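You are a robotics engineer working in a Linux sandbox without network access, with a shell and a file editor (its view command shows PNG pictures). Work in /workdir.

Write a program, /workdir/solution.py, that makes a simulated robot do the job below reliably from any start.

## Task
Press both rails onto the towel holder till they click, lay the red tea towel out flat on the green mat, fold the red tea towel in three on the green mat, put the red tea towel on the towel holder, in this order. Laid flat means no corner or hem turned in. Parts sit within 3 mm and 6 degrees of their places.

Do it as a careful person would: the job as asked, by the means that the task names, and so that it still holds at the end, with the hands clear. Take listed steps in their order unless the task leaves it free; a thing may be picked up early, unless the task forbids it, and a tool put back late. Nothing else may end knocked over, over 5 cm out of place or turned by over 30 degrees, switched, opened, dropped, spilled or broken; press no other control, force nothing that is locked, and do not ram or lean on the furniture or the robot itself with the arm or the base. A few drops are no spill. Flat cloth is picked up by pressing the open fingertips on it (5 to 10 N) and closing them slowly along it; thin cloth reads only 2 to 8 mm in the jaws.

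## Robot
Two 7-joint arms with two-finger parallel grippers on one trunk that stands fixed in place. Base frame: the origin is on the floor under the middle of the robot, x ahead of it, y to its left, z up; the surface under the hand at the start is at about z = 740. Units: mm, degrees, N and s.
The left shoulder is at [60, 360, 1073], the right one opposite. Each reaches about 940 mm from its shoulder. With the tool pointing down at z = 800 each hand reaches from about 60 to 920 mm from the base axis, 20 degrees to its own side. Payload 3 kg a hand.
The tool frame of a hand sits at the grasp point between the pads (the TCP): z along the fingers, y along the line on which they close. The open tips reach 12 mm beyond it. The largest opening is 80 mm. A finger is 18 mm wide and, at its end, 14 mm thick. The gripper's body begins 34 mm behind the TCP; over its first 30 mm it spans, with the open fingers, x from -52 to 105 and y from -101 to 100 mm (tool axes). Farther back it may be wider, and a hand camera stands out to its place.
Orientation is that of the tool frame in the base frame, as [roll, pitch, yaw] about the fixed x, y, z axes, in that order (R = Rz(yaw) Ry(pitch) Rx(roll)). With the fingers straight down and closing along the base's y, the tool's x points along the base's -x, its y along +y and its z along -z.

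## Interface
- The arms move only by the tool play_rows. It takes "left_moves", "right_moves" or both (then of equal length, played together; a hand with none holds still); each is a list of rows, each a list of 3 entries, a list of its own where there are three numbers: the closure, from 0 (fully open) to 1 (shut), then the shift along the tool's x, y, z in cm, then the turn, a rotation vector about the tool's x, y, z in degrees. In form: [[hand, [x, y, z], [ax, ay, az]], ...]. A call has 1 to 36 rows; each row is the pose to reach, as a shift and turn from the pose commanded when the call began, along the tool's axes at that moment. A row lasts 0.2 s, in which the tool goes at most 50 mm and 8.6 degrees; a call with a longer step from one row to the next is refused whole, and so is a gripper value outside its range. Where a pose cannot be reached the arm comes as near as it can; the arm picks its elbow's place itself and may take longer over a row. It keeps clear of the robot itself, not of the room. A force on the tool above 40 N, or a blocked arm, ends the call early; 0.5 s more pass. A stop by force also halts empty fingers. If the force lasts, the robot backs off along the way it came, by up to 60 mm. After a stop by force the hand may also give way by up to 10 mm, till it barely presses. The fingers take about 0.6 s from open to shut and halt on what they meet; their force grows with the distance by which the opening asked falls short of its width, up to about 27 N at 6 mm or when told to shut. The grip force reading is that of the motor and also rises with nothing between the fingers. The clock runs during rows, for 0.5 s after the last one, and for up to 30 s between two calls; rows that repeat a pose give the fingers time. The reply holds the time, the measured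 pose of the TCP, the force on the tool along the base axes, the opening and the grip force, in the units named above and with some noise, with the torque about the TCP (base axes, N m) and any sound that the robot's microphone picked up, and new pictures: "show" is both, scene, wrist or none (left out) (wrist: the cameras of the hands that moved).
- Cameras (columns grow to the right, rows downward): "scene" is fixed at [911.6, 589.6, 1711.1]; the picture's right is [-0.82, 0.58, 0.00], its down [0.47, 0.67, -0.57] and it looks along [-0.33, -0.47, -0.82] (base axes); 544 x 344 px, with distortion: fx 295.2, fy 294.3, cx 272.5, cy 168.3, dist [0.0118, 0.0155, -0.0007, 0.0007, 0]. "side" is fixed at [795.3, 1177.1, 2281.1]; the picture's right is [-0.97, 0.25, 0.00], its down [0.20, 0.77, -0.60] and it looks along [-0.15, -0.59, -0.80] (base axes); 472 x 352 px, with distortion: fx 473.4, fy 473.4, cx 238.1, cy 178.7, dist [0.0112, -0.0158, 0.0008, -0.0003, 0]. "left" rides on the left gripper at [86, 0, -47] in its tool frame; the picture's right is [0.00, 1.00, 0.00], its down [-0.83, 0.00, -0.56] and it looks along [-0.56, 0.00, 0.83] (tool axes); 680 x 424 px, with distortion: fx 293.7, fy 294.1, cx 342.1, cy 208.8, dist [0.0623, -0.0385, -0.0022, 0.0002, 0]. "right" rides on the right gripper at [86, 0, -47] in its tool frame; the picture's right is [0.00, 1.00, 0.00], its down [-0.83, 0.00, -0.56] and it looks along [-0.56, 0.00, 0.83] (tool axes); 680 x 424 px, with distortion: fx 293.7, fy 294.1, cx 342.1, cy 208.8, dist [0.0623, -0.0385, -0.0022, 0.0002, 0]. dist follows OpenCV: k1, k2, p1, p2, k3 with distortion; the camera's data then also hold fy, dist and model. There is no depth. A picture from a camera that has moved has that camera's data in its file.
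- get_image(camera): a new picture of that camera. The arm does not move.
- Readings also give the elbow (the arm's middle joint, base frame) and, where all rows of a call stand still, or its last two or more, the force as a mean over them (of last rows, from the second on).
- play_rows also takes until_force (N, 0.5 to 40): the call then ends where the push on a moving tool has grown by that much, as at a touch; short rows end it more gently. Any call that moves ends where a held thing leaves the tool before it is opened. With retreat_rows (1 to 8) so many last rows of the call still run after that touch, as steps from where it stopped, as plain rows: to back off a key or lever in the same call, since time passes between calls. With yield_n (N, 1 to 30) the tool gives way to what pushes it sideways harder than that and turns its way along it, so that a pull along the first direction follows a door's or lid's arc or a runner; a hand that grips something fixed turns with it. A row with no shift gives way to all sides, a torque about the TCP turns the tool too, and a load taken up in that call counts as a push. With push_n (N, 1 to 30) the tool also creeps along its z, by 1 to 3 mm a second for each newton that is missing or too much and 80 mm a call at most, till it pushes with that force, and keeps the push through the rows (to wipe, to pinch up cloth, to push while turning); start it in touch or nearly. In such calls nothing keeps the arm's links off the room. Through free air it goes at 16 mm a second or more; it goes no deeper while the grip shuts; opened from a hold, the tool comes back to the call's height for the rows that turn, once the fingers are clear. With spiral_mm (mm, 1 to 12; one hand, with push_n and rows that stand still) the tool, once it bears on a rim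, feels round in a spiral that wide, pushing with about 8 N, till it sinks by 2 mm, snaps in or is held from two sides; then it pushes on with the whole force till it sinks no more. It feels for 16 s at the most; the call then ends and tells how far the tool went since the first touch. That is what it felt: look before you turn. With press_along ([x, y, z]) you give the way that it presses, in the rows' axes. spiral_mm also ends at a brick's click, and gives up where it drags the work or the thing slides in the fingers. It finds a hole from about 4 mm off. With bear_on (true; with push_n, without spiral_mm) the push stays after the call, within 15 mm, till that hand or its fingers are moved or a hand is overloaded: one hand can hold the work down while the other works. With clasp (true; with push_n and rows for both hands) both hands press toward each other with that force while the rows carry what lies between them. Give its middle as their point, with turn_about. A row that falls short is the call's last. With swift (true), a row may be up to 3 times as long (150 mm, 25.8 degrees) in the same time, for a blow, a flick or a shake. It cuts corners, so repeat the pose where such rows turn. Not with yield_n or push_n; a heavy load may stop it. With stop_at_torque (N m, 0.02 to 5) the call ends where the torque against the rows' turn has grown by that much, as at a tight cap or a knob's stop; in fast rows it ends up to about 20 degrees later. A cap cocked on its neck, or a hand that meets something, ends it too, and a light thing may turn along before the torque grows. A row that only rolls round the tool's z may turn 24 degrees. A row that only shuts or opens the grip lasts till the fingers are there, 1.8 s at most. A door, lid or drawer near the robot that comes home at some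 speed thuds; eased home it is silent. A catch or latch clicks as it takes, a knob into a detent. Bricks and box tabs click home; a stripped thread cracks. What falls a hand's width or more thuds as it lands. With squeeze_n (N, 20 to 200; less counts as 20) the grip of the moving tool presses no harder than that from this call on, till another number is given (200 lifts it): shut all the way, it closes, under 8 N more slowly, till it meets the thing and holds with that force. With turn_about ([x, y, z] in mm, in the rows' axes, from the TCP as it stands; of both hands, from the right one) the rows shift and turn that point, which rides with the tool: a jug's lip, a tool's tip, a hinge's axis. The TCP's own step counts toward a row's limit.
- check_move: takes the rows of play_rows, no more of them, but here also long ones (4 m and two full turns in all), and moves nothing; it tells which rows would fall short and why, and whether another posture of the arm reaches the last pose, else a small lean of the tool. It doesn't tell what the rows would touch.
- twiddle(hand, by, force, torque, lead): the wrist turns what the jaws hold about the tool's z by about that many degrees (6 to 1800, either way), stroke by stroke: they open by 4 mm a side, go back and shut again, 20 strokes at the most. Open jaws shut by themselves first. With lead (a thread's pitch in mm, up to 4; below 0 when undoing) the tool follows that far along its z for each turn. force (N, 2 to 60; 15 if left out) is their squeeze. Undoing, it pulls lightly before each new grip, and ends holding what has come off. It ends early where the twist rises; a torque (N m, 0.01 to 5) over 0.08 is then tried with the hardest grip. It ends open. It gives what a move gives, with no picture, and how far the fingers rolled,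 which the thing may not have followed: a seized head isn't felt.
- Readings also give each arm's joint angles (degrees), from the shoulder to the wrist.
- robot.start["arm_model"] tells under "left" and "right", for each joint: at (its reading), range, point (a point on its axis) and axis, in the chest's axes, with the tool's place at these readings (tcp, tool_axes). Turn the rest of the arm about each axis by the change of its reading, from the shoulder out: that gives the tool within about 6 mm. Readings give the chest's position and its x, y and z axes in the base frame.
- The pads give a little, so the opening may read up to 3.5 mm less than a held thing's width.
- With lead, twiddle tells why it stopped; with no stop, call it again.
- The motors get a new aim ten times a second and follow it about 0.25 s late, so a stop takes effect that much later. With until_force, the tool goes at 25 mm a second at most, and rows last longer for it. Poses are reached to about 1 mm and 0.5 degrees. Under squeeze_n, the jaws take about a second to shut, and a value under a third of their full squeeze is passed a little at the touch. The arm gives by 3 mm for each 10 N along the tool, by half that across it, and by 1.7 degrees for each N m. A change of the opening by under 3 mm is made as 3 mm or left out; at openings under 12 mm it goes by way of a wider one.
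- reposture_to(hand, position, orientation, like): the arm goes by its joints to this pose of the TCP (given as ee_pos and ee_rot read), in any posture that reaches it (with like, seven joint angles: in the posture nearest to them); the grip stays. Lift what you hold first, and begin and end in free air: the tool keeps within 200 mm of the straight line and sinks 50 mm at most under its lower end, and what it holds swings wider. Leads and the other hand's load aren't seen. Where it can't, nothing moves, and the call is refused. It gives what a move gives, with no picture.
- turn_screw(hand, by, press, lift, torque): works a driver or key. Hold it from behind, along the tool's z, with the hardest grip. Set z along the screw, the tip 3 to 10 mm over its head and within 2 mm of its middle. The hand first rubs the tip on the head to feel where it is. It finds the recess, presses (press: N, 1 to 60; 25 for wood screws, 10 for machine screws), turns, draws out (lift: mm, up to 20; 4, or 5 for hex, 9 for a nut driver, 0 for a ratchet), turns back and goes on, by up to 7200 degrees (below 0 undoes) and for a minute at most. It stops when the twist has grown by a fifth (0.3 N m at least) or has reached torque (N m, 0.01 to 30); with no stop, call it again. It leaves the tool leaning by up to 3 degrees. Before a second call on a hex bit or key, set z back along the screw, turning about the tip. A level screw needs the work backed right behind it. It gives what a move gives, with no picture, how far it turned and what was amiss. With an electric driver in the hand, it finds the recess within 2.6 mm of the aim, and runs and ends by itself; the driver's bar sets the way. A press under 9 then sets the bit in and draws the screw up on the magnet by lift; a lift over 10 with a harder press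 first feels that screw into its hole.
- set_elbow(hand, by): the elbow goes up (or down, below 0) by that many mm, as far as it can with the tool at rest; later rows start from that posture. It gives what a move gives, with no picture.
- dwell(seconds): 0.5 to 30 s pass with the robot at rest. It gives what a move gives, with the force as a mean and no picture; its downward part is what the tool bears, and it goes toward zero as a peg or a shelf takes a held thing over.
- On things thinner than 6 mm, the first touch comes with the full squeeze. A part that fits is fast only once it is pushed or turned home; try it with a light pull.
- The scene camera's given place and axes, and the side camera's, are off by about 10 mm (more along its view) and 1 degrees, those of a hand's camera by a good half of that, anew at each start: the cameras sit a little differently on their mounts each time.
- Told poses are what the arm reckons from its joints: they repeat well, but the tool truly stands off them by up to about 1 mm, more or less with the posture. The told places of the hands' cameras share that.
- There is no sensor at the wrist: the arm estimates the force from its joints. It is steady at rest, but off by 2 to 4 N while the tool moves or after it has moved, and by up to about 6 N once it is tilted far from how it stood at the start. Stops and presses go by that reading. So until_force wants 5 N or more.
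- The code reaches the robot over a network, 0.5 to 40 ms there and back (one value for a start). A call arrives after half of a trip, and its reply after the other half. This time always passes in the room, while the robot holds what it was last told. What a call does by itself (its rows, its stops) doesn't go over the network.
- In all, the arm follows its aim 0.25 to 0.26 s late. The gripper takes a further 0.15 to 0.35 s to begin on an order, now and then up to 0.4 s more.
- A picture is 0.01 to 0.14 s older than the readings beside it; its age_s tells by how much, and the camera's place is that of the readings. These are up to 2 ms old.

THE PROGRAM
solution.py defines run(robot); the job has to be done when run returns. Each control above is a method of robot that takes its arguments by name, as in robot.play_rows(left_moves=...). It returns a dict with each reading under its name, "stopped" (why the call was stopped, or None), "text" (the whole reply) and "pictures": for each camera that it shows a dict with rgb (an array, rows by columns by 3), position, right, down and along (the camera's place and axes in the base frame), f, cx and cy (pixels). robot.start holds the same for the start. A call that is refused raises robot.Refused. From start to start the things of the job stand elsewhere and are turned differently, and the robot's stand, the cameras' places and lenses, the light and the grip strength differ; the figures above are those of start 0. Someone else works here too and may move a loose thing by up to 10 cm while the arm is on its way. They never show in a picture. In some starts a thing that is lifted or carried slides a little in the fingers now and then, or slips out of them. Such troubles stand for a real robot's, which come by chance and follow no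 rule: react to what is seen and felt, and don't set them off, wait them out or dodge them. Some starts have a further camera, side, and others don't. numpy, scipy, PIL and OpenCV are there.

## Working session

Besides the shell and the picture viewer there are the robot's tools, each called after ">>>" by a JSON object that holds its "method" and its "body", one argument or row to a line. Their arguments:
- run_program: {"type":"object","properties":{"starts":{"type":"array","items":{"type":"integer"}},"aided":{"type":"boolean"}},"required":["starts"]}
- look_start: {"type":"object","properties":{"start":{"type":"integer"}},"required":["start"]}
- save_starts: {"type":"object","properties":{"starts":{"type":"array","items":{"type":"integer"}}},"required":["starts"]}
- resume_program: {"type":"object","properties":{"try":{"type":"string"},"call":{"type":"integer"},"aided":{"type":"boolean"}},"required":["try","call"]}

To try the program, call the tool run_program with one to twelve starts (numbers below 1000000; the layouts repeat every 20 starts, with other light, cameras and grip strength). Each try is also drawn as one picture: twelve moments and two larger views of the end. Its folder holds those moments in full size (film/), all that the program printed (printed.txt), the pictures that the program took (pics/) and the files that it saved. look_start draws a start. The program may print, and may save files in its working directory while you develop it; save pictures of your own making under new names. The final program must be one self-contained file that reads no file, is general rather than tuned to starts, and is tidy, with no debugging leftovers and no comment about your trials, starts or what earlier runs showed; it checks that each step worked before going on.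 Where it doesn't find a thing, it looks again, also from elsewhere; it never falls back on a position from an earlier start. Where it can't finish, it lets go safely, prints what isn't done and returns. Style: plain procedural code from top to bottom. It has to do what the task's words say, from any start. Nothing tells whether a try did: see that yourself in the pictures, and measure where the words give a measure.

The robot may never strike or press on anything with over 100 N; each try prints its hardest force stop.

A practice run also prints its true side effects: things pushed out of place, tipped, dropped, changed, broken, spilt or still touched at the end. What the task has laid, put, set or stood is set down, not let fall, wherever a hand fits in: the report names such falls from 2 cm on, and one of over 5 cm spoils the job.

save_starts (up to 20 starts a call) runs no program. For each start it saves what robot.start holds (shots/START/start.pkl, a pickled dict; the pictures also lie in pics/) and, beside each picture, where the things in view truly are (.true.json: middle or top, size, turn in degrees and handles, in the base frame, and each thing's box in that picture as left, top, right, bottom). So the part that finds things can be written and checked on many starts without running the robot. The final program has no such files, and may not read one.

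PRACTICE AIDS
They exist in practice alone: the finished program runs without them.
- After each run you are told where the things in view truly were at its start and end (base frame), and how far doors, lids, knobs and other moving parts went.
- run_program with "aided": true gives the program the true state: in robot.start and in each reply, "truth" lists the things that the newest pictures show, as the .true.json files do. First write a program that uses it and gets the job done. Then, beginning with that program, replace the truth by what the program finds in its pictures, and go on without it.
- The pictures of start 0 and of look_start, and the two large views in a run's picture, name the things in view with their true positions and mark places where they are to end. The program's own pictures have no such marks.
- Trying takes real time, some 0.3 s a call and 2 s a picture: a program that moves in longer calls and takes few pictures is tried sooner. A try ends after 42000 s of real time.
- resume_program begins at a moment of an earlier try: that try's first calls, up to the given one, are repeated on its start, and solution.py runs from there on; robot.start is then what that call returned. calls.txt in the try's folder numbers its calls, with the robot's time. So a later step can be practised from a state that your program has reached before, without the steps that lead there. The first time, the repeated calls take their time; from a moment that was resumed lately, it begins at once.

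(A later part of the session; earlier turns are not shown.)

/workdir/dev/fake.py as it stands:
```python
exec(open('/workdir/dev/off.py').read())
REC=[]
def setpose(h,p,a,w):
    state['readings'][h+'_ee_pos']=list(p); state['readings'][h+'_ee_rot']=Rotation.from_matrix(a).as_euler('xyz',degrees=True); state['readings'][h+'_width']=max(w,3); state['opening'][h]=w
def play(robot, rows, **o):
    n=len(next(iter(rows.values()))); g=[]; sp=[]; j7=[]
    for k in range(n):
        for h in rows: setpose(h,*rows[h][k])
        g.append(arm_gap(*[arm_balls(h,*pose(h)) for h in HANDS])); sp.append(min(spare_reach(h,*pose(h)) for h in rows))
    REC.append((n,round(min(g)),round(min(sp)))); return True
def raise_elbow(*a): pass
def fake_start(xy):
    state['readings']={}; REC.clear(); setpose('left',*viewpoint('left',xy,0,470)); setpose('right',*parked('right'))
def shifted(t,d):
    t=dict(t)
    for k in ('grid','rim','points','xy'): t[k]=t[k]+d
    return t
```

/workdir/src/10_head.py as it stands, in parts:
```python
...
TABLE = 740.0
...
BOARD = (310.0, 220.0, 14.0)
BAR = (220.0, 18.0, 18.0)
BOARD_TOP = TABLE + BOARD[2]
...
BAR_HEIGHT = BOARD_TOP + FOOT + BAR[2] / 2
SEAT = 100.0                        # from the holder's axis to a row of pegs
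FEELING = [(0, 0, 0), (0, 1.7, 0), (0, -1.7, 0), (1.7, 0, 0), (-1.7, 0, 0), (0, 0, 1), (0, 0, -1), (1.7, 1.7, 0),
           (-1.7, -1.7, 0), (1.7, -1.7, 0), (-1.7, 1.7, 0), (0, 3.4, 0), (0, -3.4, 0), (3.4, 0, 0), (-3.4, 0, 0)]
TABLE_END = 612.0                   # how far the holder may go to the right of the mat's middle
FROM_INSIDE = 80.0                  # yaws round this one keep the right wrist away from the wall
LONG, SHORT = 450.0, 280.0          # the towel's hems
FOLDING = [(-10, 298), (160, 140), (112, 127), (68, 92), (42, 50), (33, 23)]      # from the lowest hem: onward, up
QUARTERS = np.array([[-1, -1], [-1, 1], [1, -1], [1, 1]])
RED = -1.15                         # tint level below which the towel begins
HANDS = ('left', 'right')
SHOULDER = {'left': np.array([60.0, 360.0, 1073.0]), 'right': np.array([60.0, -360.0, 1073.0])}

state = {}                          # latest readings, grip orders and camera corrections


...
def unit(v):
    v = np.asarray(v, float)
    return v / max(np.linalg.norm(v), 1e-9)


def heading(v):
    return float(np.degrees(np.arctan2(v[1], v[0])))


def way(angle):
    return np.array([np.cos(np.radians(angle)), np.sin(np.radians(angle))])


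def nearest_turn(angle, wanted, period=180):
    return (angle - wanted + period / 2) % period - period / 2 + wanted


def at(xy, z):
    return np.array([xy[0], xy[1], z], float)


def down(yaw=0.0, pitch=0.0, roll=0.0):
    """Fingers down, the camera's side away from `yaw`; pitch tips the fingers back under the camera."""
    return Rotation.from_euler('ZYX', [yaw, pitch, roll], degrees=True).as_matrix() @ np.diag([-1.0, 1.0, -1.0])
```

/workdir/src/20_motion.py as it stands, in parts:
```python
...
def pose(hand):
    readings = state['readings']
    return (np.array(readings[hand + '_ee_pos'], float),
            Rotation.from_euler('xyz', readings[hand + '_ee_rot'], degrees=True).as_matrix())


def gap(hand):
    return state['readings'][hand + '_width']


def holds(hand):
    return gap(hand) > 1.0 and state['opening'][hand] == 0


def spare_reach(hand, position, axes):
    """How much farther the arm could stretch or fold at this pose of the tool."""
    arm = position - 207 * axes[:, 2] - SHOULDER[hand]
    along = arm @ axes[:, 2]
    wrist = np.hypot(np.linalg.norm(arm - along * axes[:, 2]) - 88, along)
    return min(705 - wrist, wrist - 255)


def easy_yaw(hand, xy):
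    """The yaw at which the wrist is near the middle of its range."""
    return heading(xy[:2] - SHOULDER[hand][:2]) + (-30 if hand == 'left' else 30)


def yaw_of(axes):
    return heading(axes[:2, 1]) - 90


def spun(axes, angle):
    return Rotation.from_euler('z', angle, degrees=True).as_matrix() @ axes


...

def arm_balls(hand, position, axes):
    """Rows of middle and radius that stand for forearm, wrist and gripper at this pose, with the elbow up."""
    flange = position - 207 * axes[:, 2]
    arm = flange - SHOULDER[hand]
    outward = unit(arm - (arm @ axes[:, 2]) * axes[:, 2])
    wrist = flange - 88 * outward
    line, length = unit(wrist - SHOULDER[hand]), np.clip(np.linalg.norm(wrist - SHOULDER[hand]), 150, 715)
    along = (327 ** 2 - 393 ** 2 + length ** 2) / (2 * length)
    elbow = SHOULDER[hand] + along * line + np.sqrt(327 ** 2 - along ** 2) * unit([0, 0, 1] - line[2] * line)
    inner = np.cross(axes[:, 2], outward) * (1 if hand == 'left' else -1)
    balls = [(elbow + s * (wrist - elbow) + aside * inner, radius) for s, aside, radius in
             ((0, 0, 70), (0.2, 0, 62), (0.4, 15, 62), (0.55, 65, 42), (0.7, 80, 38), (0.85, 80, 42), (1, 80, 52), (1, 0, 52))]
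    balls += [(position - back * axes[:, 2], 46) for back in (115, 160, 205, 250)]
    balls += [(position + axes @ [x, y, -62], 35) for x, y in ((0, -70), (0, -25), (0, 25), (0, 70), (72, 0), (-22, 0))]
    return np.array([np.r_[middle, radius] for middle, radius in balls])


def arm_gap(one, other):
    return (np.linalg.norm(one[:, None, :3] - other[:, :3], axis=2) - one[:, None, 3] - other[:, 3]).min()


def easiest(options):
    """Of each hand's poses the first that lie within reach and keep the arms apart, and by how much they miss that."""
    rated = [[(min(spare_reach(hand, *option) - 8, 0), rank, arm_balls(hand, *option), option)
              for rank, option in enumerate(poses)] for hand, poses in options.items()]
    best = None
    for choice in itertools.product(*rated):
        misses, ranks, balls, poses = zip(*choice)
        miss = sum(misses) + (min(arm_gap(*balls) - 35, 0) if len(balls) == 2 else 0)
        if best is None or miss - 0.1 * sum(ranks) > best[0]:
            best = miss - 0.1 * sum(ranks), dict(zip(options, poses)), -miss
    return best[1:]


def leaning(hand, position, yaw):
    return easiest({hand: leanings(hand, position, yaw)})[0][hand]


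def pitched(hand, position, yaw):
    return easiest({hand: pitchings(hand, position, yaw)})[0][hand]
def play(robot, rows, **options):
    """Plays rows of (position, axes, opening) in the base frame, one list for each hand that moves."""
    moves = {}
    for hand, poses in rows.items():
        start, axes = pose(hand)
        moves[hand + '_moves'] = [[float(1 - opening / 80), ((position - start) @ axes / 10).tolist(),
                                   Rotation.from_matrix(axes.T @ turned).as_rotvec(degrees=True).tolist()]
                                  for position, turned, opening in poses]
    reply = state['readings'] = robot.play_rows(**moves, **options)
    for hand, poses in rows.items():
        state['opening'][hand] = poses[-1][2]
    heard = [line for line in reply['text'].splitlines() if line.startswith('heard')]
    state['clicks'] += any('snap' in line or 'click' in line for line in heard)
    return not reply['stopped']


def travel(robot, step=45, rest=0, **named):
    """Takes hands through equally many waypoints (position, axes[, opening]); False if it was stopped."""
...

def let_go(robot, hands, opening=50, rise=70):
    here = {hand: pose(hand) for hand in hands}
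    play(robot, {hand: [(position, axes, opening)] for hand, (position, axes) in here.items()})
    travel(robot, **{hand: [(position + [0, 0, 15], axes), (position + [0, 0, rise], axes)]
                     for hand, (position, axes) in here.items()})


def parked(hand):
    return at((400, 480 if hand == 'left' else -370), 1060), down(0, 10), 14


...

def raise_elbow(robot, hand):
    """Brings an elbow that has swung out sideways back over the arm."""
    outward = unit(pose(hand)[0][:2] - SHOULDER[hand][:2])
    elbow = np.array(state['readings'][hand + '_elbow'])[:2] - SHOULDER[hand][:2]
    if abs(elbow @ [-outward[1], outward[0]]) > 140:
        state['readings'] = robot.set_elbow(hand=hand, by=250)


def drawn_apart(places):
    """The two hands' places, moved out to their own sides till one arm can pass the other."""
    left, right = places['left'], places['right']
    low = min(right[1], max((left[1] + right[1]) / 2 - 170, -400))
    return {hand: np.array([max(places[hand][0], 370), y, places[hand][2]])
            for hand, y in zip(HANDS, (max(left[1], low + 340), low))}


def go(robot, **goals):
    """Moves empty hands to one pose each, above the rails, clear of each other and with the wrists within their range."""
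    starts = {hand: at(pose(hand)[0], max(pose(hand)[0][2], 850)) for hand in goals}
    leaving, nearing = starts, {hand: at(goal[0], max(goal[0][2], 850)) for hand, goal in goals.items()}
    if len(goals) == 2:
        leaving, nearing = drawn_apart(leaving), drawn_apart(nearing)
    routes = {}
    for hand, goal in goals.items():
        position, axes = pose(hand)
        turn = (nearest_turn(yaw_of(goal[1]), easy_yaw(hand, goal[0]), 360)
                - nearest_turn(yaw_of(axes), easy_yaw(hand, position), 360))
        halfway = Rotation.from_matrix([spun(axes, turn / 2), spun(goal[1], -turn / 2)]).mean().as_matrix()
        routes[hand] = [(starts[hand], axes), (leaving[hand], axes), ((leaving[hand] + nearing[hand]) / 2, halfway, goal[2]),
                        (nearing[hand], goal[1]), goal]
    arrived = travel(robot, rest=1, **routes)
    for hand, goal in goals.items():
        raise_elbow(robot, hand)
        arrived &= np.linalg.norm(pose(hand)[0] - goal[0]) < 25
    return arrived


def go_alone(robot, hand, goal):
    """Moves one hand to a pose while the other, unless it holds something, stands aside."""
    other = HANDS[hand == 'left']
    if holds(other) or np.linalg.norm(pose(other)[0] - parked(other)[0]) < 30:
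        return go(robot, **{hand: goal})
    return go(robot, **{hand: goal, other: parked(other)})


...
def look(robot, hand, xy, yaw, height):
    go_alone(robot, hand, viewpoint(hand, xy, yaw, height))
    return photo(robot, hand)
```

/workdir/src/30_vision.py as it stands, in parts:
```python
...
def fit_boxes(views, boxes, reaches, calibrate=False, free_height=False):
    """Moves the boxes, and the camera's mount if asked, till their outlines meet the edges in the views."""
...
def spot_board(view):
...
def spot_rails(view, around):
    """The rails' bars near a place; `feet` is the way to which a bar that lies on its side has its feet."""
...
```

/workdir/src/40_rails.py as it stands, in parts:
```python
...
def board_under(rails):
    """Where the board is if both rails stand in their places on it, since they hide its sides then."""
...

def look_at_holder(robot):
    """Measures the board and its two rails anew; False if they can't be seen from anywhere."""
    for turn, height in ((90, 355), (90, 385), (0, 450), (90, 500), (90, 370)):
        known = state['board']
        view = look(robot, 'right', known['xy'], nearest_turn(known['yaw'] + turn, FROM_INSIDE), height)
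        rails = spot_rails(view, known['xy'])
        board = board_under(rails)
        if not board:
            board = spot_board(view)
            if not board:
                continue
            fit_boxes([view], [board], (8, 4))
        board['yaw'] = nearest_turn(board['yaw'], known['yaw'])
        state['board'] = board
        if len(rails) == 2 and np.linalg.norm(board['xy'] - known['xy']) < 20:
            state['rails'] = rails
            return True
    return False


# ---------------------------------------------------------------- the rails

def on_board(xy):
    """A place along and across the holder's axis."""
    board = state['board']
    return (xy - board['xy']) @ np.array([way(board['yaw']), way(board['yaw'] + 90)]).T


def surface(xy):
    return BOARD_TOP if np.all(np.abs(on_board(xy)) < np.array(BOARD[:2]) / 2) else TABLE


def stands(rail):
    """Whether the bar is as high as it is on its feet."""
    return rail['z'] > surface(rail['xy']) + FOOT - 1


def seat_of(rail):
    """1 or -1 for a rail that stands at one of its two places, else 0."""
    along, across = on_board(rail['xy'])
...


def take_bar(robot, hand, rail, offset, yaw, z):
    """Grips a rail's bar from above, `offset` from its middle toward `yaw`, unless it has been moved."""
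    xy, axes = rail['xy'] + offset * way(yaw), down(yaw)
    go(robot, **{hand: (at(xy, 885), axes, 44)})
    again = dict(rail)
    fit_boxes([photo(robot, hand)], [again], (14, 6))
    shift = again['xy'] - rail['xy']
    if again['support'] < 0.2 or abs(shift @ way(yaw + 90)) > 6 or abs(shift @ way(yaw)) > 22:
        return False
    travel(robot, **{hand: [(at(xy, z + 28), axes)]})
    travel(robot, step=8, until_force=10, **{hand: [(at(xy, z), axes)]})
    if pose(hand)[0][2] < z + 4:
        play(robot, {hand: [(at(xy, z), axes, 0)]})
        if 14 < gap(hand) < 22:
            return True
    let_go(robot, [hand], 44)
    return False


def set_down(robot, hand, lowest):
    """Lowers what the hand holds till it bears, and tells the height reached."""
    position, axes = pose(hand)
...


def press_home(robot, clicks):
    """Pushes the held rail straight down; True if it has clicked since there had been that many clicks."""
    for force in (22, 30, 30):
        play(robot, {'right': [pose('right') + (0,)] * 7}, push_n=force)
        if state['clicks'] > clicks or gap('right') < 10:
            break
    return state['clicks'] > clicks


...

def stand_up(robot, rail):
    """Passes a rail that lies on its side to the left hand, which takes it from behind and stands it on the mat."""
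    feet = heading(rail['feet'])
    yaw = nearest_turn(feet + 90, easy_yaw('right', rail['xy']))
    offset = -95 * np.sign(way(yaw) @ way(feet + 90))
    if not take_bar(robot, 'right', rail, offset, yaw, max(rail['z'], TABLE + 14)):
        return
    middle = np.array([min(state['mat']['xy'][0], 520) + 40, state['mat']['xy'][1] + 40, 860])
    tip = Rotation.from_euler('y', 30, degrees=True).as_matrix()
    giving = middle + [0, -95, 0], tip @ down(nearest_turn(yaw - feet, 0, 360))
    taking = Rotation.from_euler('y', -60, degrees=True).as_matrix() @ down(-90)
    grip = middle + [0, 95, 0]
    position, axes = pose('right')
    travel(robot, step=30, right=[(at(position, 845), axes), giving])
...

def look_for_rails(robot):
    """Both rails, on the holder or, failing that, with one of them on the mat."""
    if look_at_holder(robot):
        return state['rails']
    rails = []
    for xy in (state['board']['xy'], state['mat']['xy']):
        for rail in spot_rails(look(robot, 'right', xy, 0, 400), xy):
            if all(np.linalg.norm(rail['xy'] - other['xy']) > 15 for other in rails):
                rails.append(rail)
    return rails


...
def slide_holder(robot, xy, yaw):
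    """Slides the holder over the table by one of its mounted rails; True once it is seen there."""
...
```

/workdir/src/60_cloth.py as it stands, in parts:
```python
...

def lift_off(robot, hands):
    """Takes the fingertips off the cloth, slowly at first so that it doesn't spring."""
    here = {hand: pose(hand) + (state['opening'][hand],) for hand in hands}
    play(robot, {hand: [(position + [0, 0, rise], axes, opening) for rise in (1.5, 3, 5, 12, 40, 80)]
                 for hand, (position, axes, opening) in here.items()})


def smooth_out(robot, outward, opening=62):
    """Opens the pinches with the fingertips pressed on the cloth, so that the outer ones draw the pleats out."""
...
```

View /tmp/a.png

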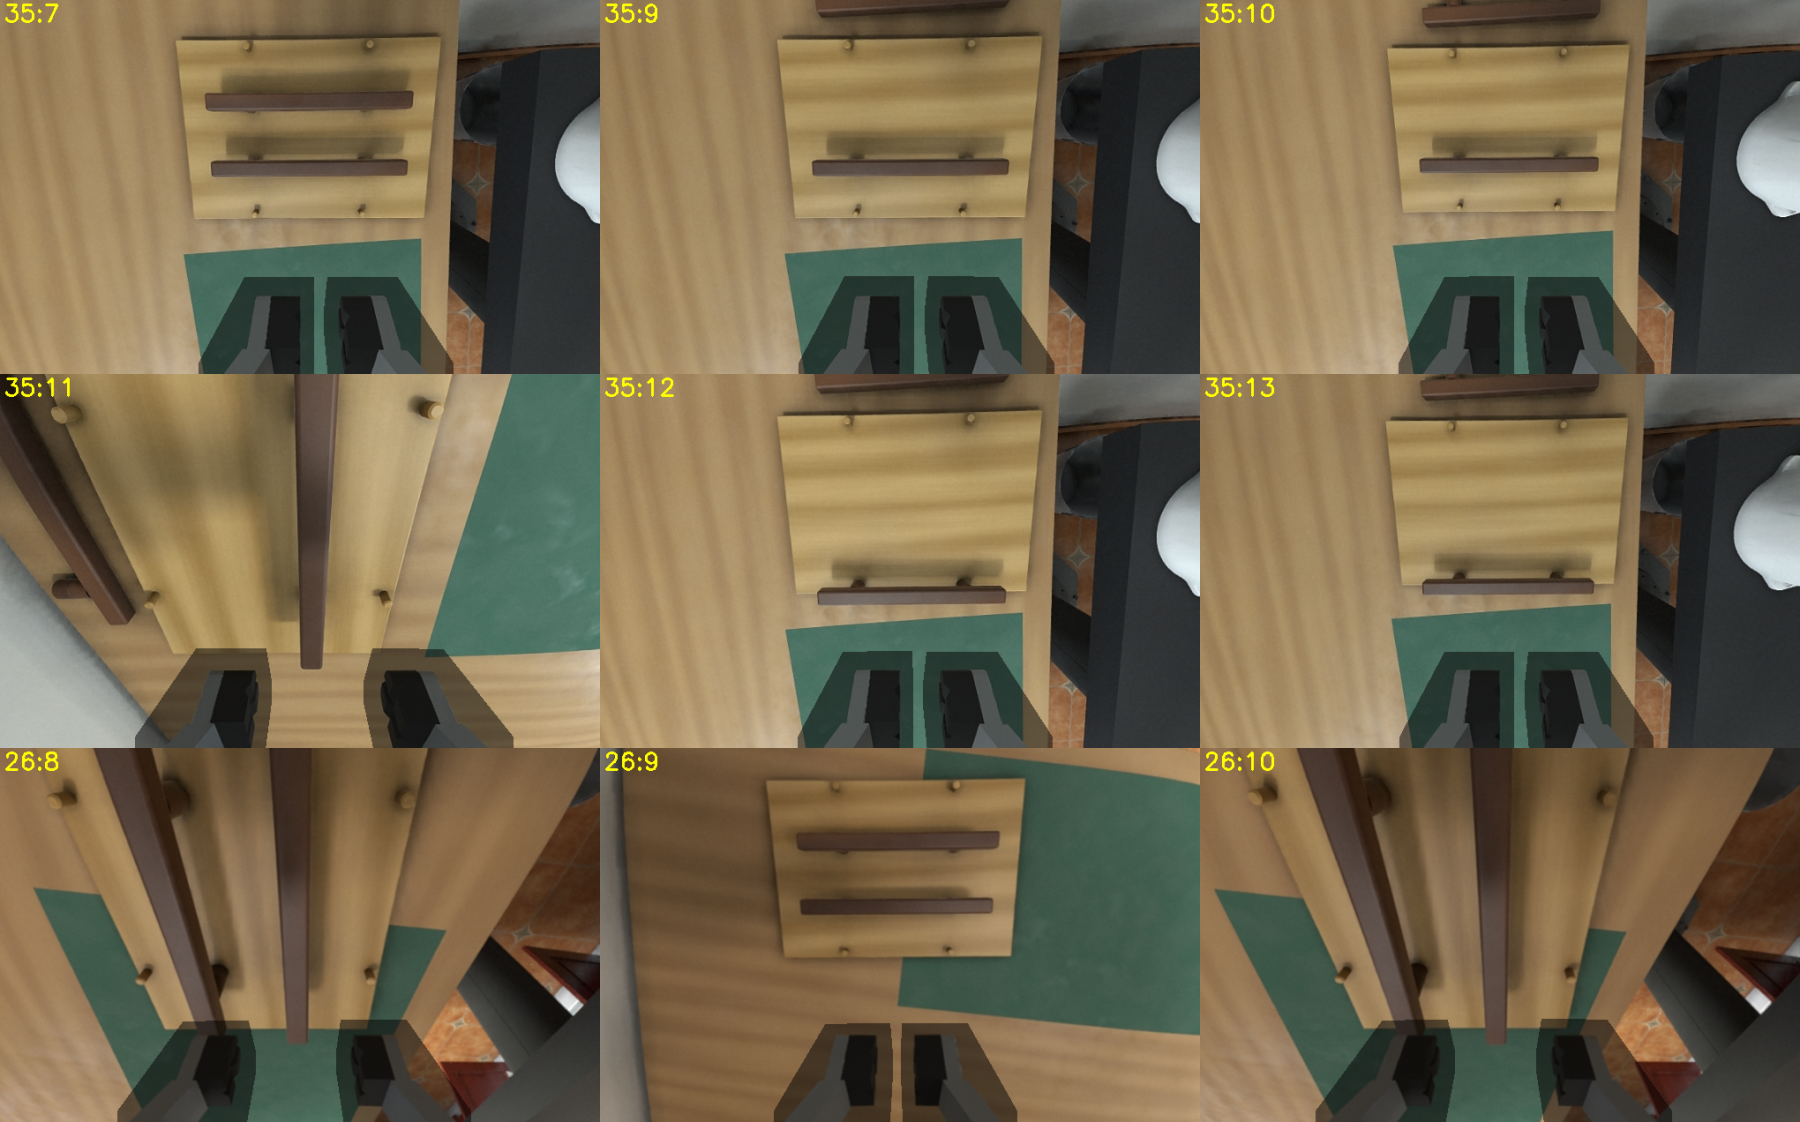

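```bash
cd /workdir && cp -r src dev/src_020 && python3 - <<'EOF'
import re
def sub(path, old, new, count=1):
    s=open(path).read(); assert old in s, (path, old[:60]); open(path,'w').write(s.replace(old,new,count))
def cut(path, start, end, new):
    s=open(path).read(); a=s.index(start); b=s.index(end,a) if end else len(s); open(path,'w').write(s[:a]+new+s[b:])

H='src/10_head.py'
sub(H,"""FEELING = [(0, 0, 0), (0, 1.7, 0), (0, -1.7, 0), (1.7, 0, 0), (-1.7, 0, 0), (0, 0, 1), (0, 0, -1), (1.7, 1.7, 0),
           (-1.7, -1.7, 0), (1.7, -1.7, 0), (-1.7, 1.7, 0), (0, 3.4, 0), (0, -3.4, 0), (3.4, 0, 0), (-3.4, 0, 0)]
TABLE_END = 612.0                   # how far the holder may go to the right of the mat's middle
""","""FEELING = [(0, 0, 0), (0, 1.7, 0), (0, -1.7, 0), (1.7, 0, 0), (-1.7, 0, 0), (0, 0, 1), (0, 0, -1), (1.7, 1.7, 0),
           (-1.7, -1.7, 0), (1.7, -1.7, 0), (-1.7, 1.7, 0), (0, 3.4, 0), (0, -3.4, 0), (3.4, 0, 0), (-3.4, 0, 0)]
WALL = 640.0                        # how far the table reaches to the right of the mat's middle
FRONT = 215.0                       # and how far toward the robot
""")
sub(H,"RED = -1.15 ","ONE_LAYER = 3.9                     # the most that the jaws read on a single layer of cloth\nRED = -1.15 ")
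sub(H,"\nstate = {}","USUAL_POSTURE = {'left': [-20, -25, 0, 140, 0, 65, -20], 'right': [0, -25, 0, 140, 0, 65, 0]}\n\nstate = {}")

M='src/20_motion.py'
cut(M,"def arm_balls(","def arm_gap(",'''def arm_shape(hand, position, axes):
    """The wrist's bend at this pose with the elbow up, and rows of middle and radius that stand for arm and gripper."""
    flange = position - 207 * axes[:, 2]
    arm = flange - SHOULDER[hand]
    outward = unit(arm - (arm @ axes[:, 2]) * axes[:, 2])
    wrist = flange - 88 * outward
    line, length = unit(wrist - SHOULDER[hand]), np.clip(np.linalg.norm(wrist - SHOULDER[hand]), 150, 715)
    along = (327 ** 2 - 393 ** 2 + length ** 2) / (2 * length)
    elbow = SHOULDER[hand] + along * line + np.sqrt(327 ** 2 - along ** 2) * unit([0, 0, 1] - line[2] * line)
    inner = np.cross(axes[:, 2], outward) * (1 if hand == 'left' else -1)
    balls = [(elbow + s * (wrist - elbow) + aside * inner, radius) for s, aside, radius in
             ((0, 0, 70), (0.2, 0, 62), (0.4, 15, 62), (0.55, 65, 42), (0.7, 80, 38), (0.85, 80, 42), (1, 80, 52), (1, 0, 52))]
    balls += [(position - back * axes[:, 2], 46) for back in (115, 160, 205, 250)]
    balls += [(position + axes @ [x, y, -62], 35) for x, y in ((0, -70), (0, -25), (0, 25), (0, 70), (72, 0), (-22, 0))]
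    return (heading([(wrist - elbow) @ axes[:, 2], (wrist - elbow) @ outward]) - 12,
            np.array([np.r_[middle, radius] for middle, radius in balls]))


''')
cut(M,"def easiest(","def leaning(hand",'''def easiest(options):
    """Of each hand's poses the first that lie within reach and keep the arms apart, and by how much they miss that.

    A nearly straight wrist is avoided too, since the forearm may roll over there.
    """
    rated = [[(min(spare_reach(hand, *option) - 8, 0), rank, *arm_shape(hand, *option), option)
              for rank, option in enumerate(poses)] for hand, poses in options.items()]
    best = None
    for choice in itertools.product(*rated):
        misses, ranks, bends, balls, poses = zip(*choice)
        miss = sum(misses) + (min(arm_gap(*balls) - 35, 0) if len(balls) == 2 else 0)
        merit = miss - 0.1 * sum(ranks) + 0.1 * sum(min(bend - 14, 0) for bend in bends)
        if best is None or merit > best[0]:
            best = merit, dict(zip(options, poses)), -miss
    return best[1:]


''')
sub(M,'''    state['clicks'] += any('snap' in line or 'click' in line for line in heard)
    return not reply['stopped']
''','''    state['clicks'] += any('snap' in line or 'click' in line for line in heard)
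    return not reply['stopped']
''')
cut(M,"def raise_elbow(","def drawn_apart(",'''def raise_elbow(robot, hand):
    """Brings an elbow that has swung out sideways back over the arm."""
    outward = unit(pose(hand)[0][:2] - SHOULDER[hand][:2])
    elbow = np.array(state['readings'][hand + '_elbow'])[:2] - SHOULDER[hand][:2]
    if abs(elbow @ [-outward[1], outward[0]]) > 140:
        state['readings'] = robot.set_elbow(hand=hand, by=250)


def unroll(robot, hand):
    """Parks an empty hand by way of its joints if its forearm has rolled over; True if it did."""
    if abs(state['readings'][hand + '_joint angles'][4]) < 115 or holds(hand):
        return False
    position, axes = pose(hand)
    travel(robot, **{hand: [(at(position, max(position[2], 900)), axes, 14)]})
    position, axes, _ = parked(hand)
    try:
        state['readings'] = robot.reposture_to(hand=hand, position=position.tolist(), like=USUAL_POSTURE[hand],
                                               orientation=Rotation.from_matrix(axes).as_euler('xyz', degrees=True).tolist())
    except robot.Refused:
        return False
    return True


''')
cut(M,"def go(robot","def go_alone(",'''def route_between(goals):
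    """Waypoints to one pose for each hand: above the rails, clear of each other and with the wrists within their range."""
    starts = {hand: at(pose(hand)[0], max(pose(hand)[0][2], 850)) for hand in goals}
    leaving, nearing = starts, {hand: at(goal[0], max(goal[0][2], 850)) for hand, goal in goals.items()}
    if len(goals) == 2:
        leaving, nearing = drawn_apart(leaving), drawn_apart(nearing)
    routes = {}
    for hand, goal in goals.items():
        position, axes = pose(hand)
        turn = (nearest_turn(yaw_of(goal[1]), easy_yaw(hand, goal[0]), 360)
                - nearest_turn(yaw_of(axes), easy_yaw(hand, position), 360))
        halfway = Rotation.from_matrix([spun(axes, turn / 2), spun(goal[1], -turn / 2)]).mean().as_matrix()
        routes[hand] = [(starts[hand], axes), (leaving[hand], axes), ((leaving[hand] + nearing[hand]) / 2, halfway, goal[2]),
                        (nearing[hand], goal[1]), goal]
    return routes


def go(robot, **goals):
    """Moves empty hands to one pose each; False if they didn't get there."""
    for _ in range(2):
        arrived = travel(robot, rest=1, **route_between(goals))
        for hand in goals:
            raise_elbow(robot, hand)
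        if not any([unroll(robot, hand) for hand in goals]):
            break
    return arrived and all(np.linalg.norm(pose(hand)[0] - goal[0]) < 25 for hand, goal in goals.items())


''')
sub(M,'''def holds(hand):
    return gap(hand) > 1.0 and state['opening'][hand] == 0
''','''def holds(*hands):
    return all(gap(hand) > 1.0 and state['opening'][hand] == 0 for hand in hands)
''')
sub(M,'''def yaw_of(axes):''','''def within_turn(hand, xy, yaw):
    return abs(nearest_turn(yaw - easy_yaw(hand, xy), 0, 360)) < 148


def yaw_of(axes):''')
sub(M,'''def parked(hand):''','''def press_and_slide(robot, touch, axes, shift, opening, force):
    """Presses the right fingertips on a thing and slides it over the table."""
    if not go_alone(robot, 'right', (touch + [0, 0, 90], axes, opening)):
        return
    travel(robot, right=[(touch + [0, 0, 12], axes)])
    travel(robot, step=4, until_force=6, right=[(touch - [0, 0, 8], axes)])
    position = pose('right')[0]
    steps = np.r_[0, 0, 0, np.linspace(0, 1, 2 + min(int(np.linalg.norm(shift) / 10), 28)), 1, 1]
    play(robot, {'right': [(position + s * at(shift, 0), axes, opening) for s in steps]}, push_n=force)
    lift_off(robot, ['right'])


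def parked(hand):''')
sub(M,'''def let_go(robot''','''def lift_off(robot, hands):
    """Takes the fingertips off what they press on, slowly at first so that it doesn't spring."""
    here = {hand: pose(hand) + (state['opening'][hand],) for hand in hands}
    play(robot, {hand: [(position + [0, 0, rise], axes, opening) for rise in (1.5, 3, 5, 12, 40, 80)]
                 for hand, (position, axes, opening) in here.items()})


def let_go(robot''')

R='src/40_rails.py'
sub(R,'''    go(robot, **{hand: (at(xy, 885), axes, 44)})
    again''','''    if room_at_wall(xy, yaw) < 0 or not go(robot, **{hand: (at(xy, 885), axes, 44)}):
        return False
    again''')
sub(R,'''def take_bar(''','''def room_at_wall(xy, yaw):
    """The gap between the wall and the body of a gripper that stands there."""
    body = [xy[1] - x * way(yaw)[1] + y * way(yaw + 90)[1] for x, y in ((-52, 0), (105, 0), (0, -104), (0, 104))]
    return min(body) - state['mat']['xy'][1] + WALL


def take_bar(''')
cut(R,"def press_home(","def stand_up(",'''def press_home(robot, clicks, forces):
    """Pushes the held rail straight down till there have been more than that many clicks."""
    for force in forces:
        if state['clicks'] == clicks and gap('right') > 10:
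            play(robot, {'right': [pose('right') + (0,)] * 7}, push_n=force)


def mount_rail(robot, rail, side):
    """Sets a standing rail over one row of pegs, feels for them, and presses it home; True if it clicked."""
    board = state['board']
    yaw = nearest_turn(rail['yaw'], easy_yaw('right', rail['xy']))
    seated = BAR_HEIGHT - 6
    if not take_bar(robot, 'right', rail, 0, yaw, seated - BOARD_TOP + surface(rail['xy'])):
        return False
    clicks = state['clicks']
    start, axes = pose('right')
    seat = board['xy'] + side * SEAT * way(board['yaw'] + 90)
    seat_yaw = nearest_turn(board['yaw'], yaw)
    height = seated + (36 if side * on_board(rail['xy'])[1] > 0 else 72)
    route = [(at(start, height), axes)]
    for along, across, turn in FEELING:
        xy, axes = seat + along * way(seat_yaw) + across * way(seat_yaw + 90), down(seat_yaw + turn)
        if travel(robot, step=25, rest=1, right=route + [(at(xy, height), axes)]) and gap('right') > 10:
            height = set_down(robot, 'right', seated - 18)
            sunk = height < seated + 6
            press_home(robot, clicks, (22, 30, 30) if sunk else (22,))
            if sunk or state['clicks'] > clicks:
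                break
        if gap('right') < 10:
            break
        height = pose('right')[0][2] + 9
        route = [(at(pose('right')[0], height), axes)]
    else:
        beside = seat - side * 50 * way(board['yaw'] + 90)
        travel(robot, step=20, right=[(at(seat, height + 20), axes), (at(beside, height + 20), axes)])
        set_down(robot, 'right', seated - 18)
    let_go(robot, ['right'], 44)
    return state['clicks'] > clicks


''')
sub(R,"max(rail['z'], TABLE + 14)","max(rail['z'], surface(rail['xy']) + 14)")
cut(R,"def look_for_rails(",None,'''def slide_holder(robot, xy):
    """Slides the holder over the table, fingertips pressed on the middle of its board; True once it is seen there."""
    for force in (12, 16, 22, 28, 28):
        board = state['board']
        if np.linalg.norm(xy - board['xy']) < 12:
            return True
        yaw = max((nearest_turn(board['yaw'] + 90, easy_yaw('right', board['xy']) + turn) for turn in (0, -60, 60)),
                  key=lambda yaw: min(room_at_wall(xy, yaw), room_at_wall(board['xy'], yaw), 20))
        press_and_slide(robot, at(board['xy'], BOARD_TOP + 13), down(yaw, 12), xy - board['xy'], 70, force)
        board['xy'] = np.array(xy)
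        if not look_at_holder(robot):
            return False
    return np.linalg.norm(xy - state['board']['xy']) < 25


def draw_from_wall(robot, rail):
    """Makes room beside a rail that has fallen by the wall, and slides it out to where it can be gripped."""
    near_wall = state['mat']['xy'][1] - WALL
    slide_holder(robot, np.array([state['board']['xy'][0], max(state['board']['xy'][1], near_wall + 380)]))
    if room_at_wall(rail['xy'], -90) > -8:
        top = rail['z'] + BAR[2] / 2 if surface(rail['xy']) > TABLE else TABLE + BAR[2]
        press_and_slide(robot, at(rail['xy'], top + 13), down(-90, -12), np.array([0, near_wall + 150 - rail['xy'][1]]), 14, 6)


def look_for_rails(robot):
    """Both rails, on the holder or, failing that, with one of them on the mat or by the wall."""
    if look_at_holder(robot) and len(state['rails']) == 2:
        return state['rails']
    rails = []
    board, mat = state['board']['xy'], state['mat']['xy']
    for xy, yaw, height in ((board, 0, 400), (mat, 0, 400), (np.array([board[0], mat[1] - WALL + 160]), -60, 330)):
        for rail in spot_rails(look(robot, 'right', xy, yaw, height), xy) if len(rails) < 2 else []:
            if all(np.linalg.norm(rail['xy'] - other['xy']) > 15 for other in rails):
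                rails.append(rail)
    return rails


def mount_rails(robot):
    """Clicks both rails on, also if they slip or fall on the way; returns the holder's own place, or None."""
    clicked, home = set(), None
    for _ in range(14):
        rails = look_for_rails(robot)
        seats = [seat_of(rail) for rail in rails]
        if len(rails) == 2:
            clicked &= set(seats)
        if len(clicked) == 2:
            return state['board']['xy'] if home is None else home
        waiting = [(rail, seat) for rail, seat in zip(rails, seats) if seat not in clicked]
        if not waiting:
            continue
        rail, seat = max(waiting, key=lambda item: (stands(item[0]), item[1] != 0))
        if min(room_at_wall(rail['xy'] + s * way(rail['yaw']), rail['yaw']) for s in (-95, 95)) < 0 and not stands(rail):
            home = state['board']['xy'] if home is None else home
            draw_from_wall(robot, rail)
        elif not stands(rail):
            stand_up(robot, rail)
        else:
            others = [on_board(other['xy'])[1] for other in rails if other is not rail]
            side = seat or -sum(seats) or (1 if on_board(rail['xy'])[1] > np.mean(others or [0]) else -1)
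            if mount_rail(robot, rail, side):
                clicked.add(side)
    return None


def clear_mat(robot):
    """Slides the holder away from the mat till the hands and the towel have room."""
    board, middle = state['board'], state['mat']['xy'][1]
    extent = np.abs([way(board['yaw'])[1], way(board['yaw'] + 90)[1]])
    rails, plate = extent @ [BAR[0] / 2, SEAT + BAR[1] / 2], extent @ BOARD[:2] / 2
    farthest = max(min(middle - 335 - rails, middle - 260 - plate), middle - WALL + 22 + plate)
    return slide_holder(robot, np.array([board['xy'][0], min(board['xy'][1], farthest)]))

''')
cut(R,"def look_at_holder(","# ---------------------------------------------------------------- the rails",'''def look_at_holder(robot):
    """Measures the board and the rails on or beside it anew; False if the board can't be seen from anywhere."""
    settled = 0
    for turn, height in ((90, 355), (90, 385), (0, 450), (90, 500), (90, 370)):
        known = state['board']
        view = look(robot, 'right', known['xy'], nearest_turn(known['yaw'] + turn, FROM_INSIDE), height)
        rails = spot_rails(view, known['xy'])
        board = board_under(rails)
        if not board:
            board = spot_board(view)
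            if not board:
                continue
            fit_boxes([view], [board], (8, 4))
        board['yaw'] = nearest_turn(board['yaw'], known['yaw'])
        state['board'] = board
        if np.linalg.norm(board['xy'] - known['xy']) < 20:
            state['rails'], settled = rails, settled + 1
            if len(rails) == 2 or settled == 3:
                break
    return settled > 0


''')
EOF
grep -n "TABLE_END\|arm_balls\|all(holds" src/*.py dev/fake.py
```

```text
src/60_cloth.py:21:    return all(holds(hand) for hand in spots)
src/60_cloth.py:111:    if not lifted or not all(holds(hand) for hand in HANDS):
src/60_cloth.py:114:    return between_hands()[1] - (0 if slack else 3) if all(holds(hand) for hand in HANDS) else None
src/60_cloth.py:126:    return laid and all(holds(hand) for hand in HANDS)
src/60_cloth.py:222:                                  step=20) or not all(holds(hand) for hand in HANDS):
src/60_cloth.py:243:                room = min(begin[1], end[1]) - state['mat']['xy'][1] + TABLE_END - 100
dev/fake.py:9:        g.append(arm_gap(*[arm_balls(h,*pose(h)) for h in HANDS])); sp.append(min(spare_reach(h,*pose(h)) for h in rows))
```

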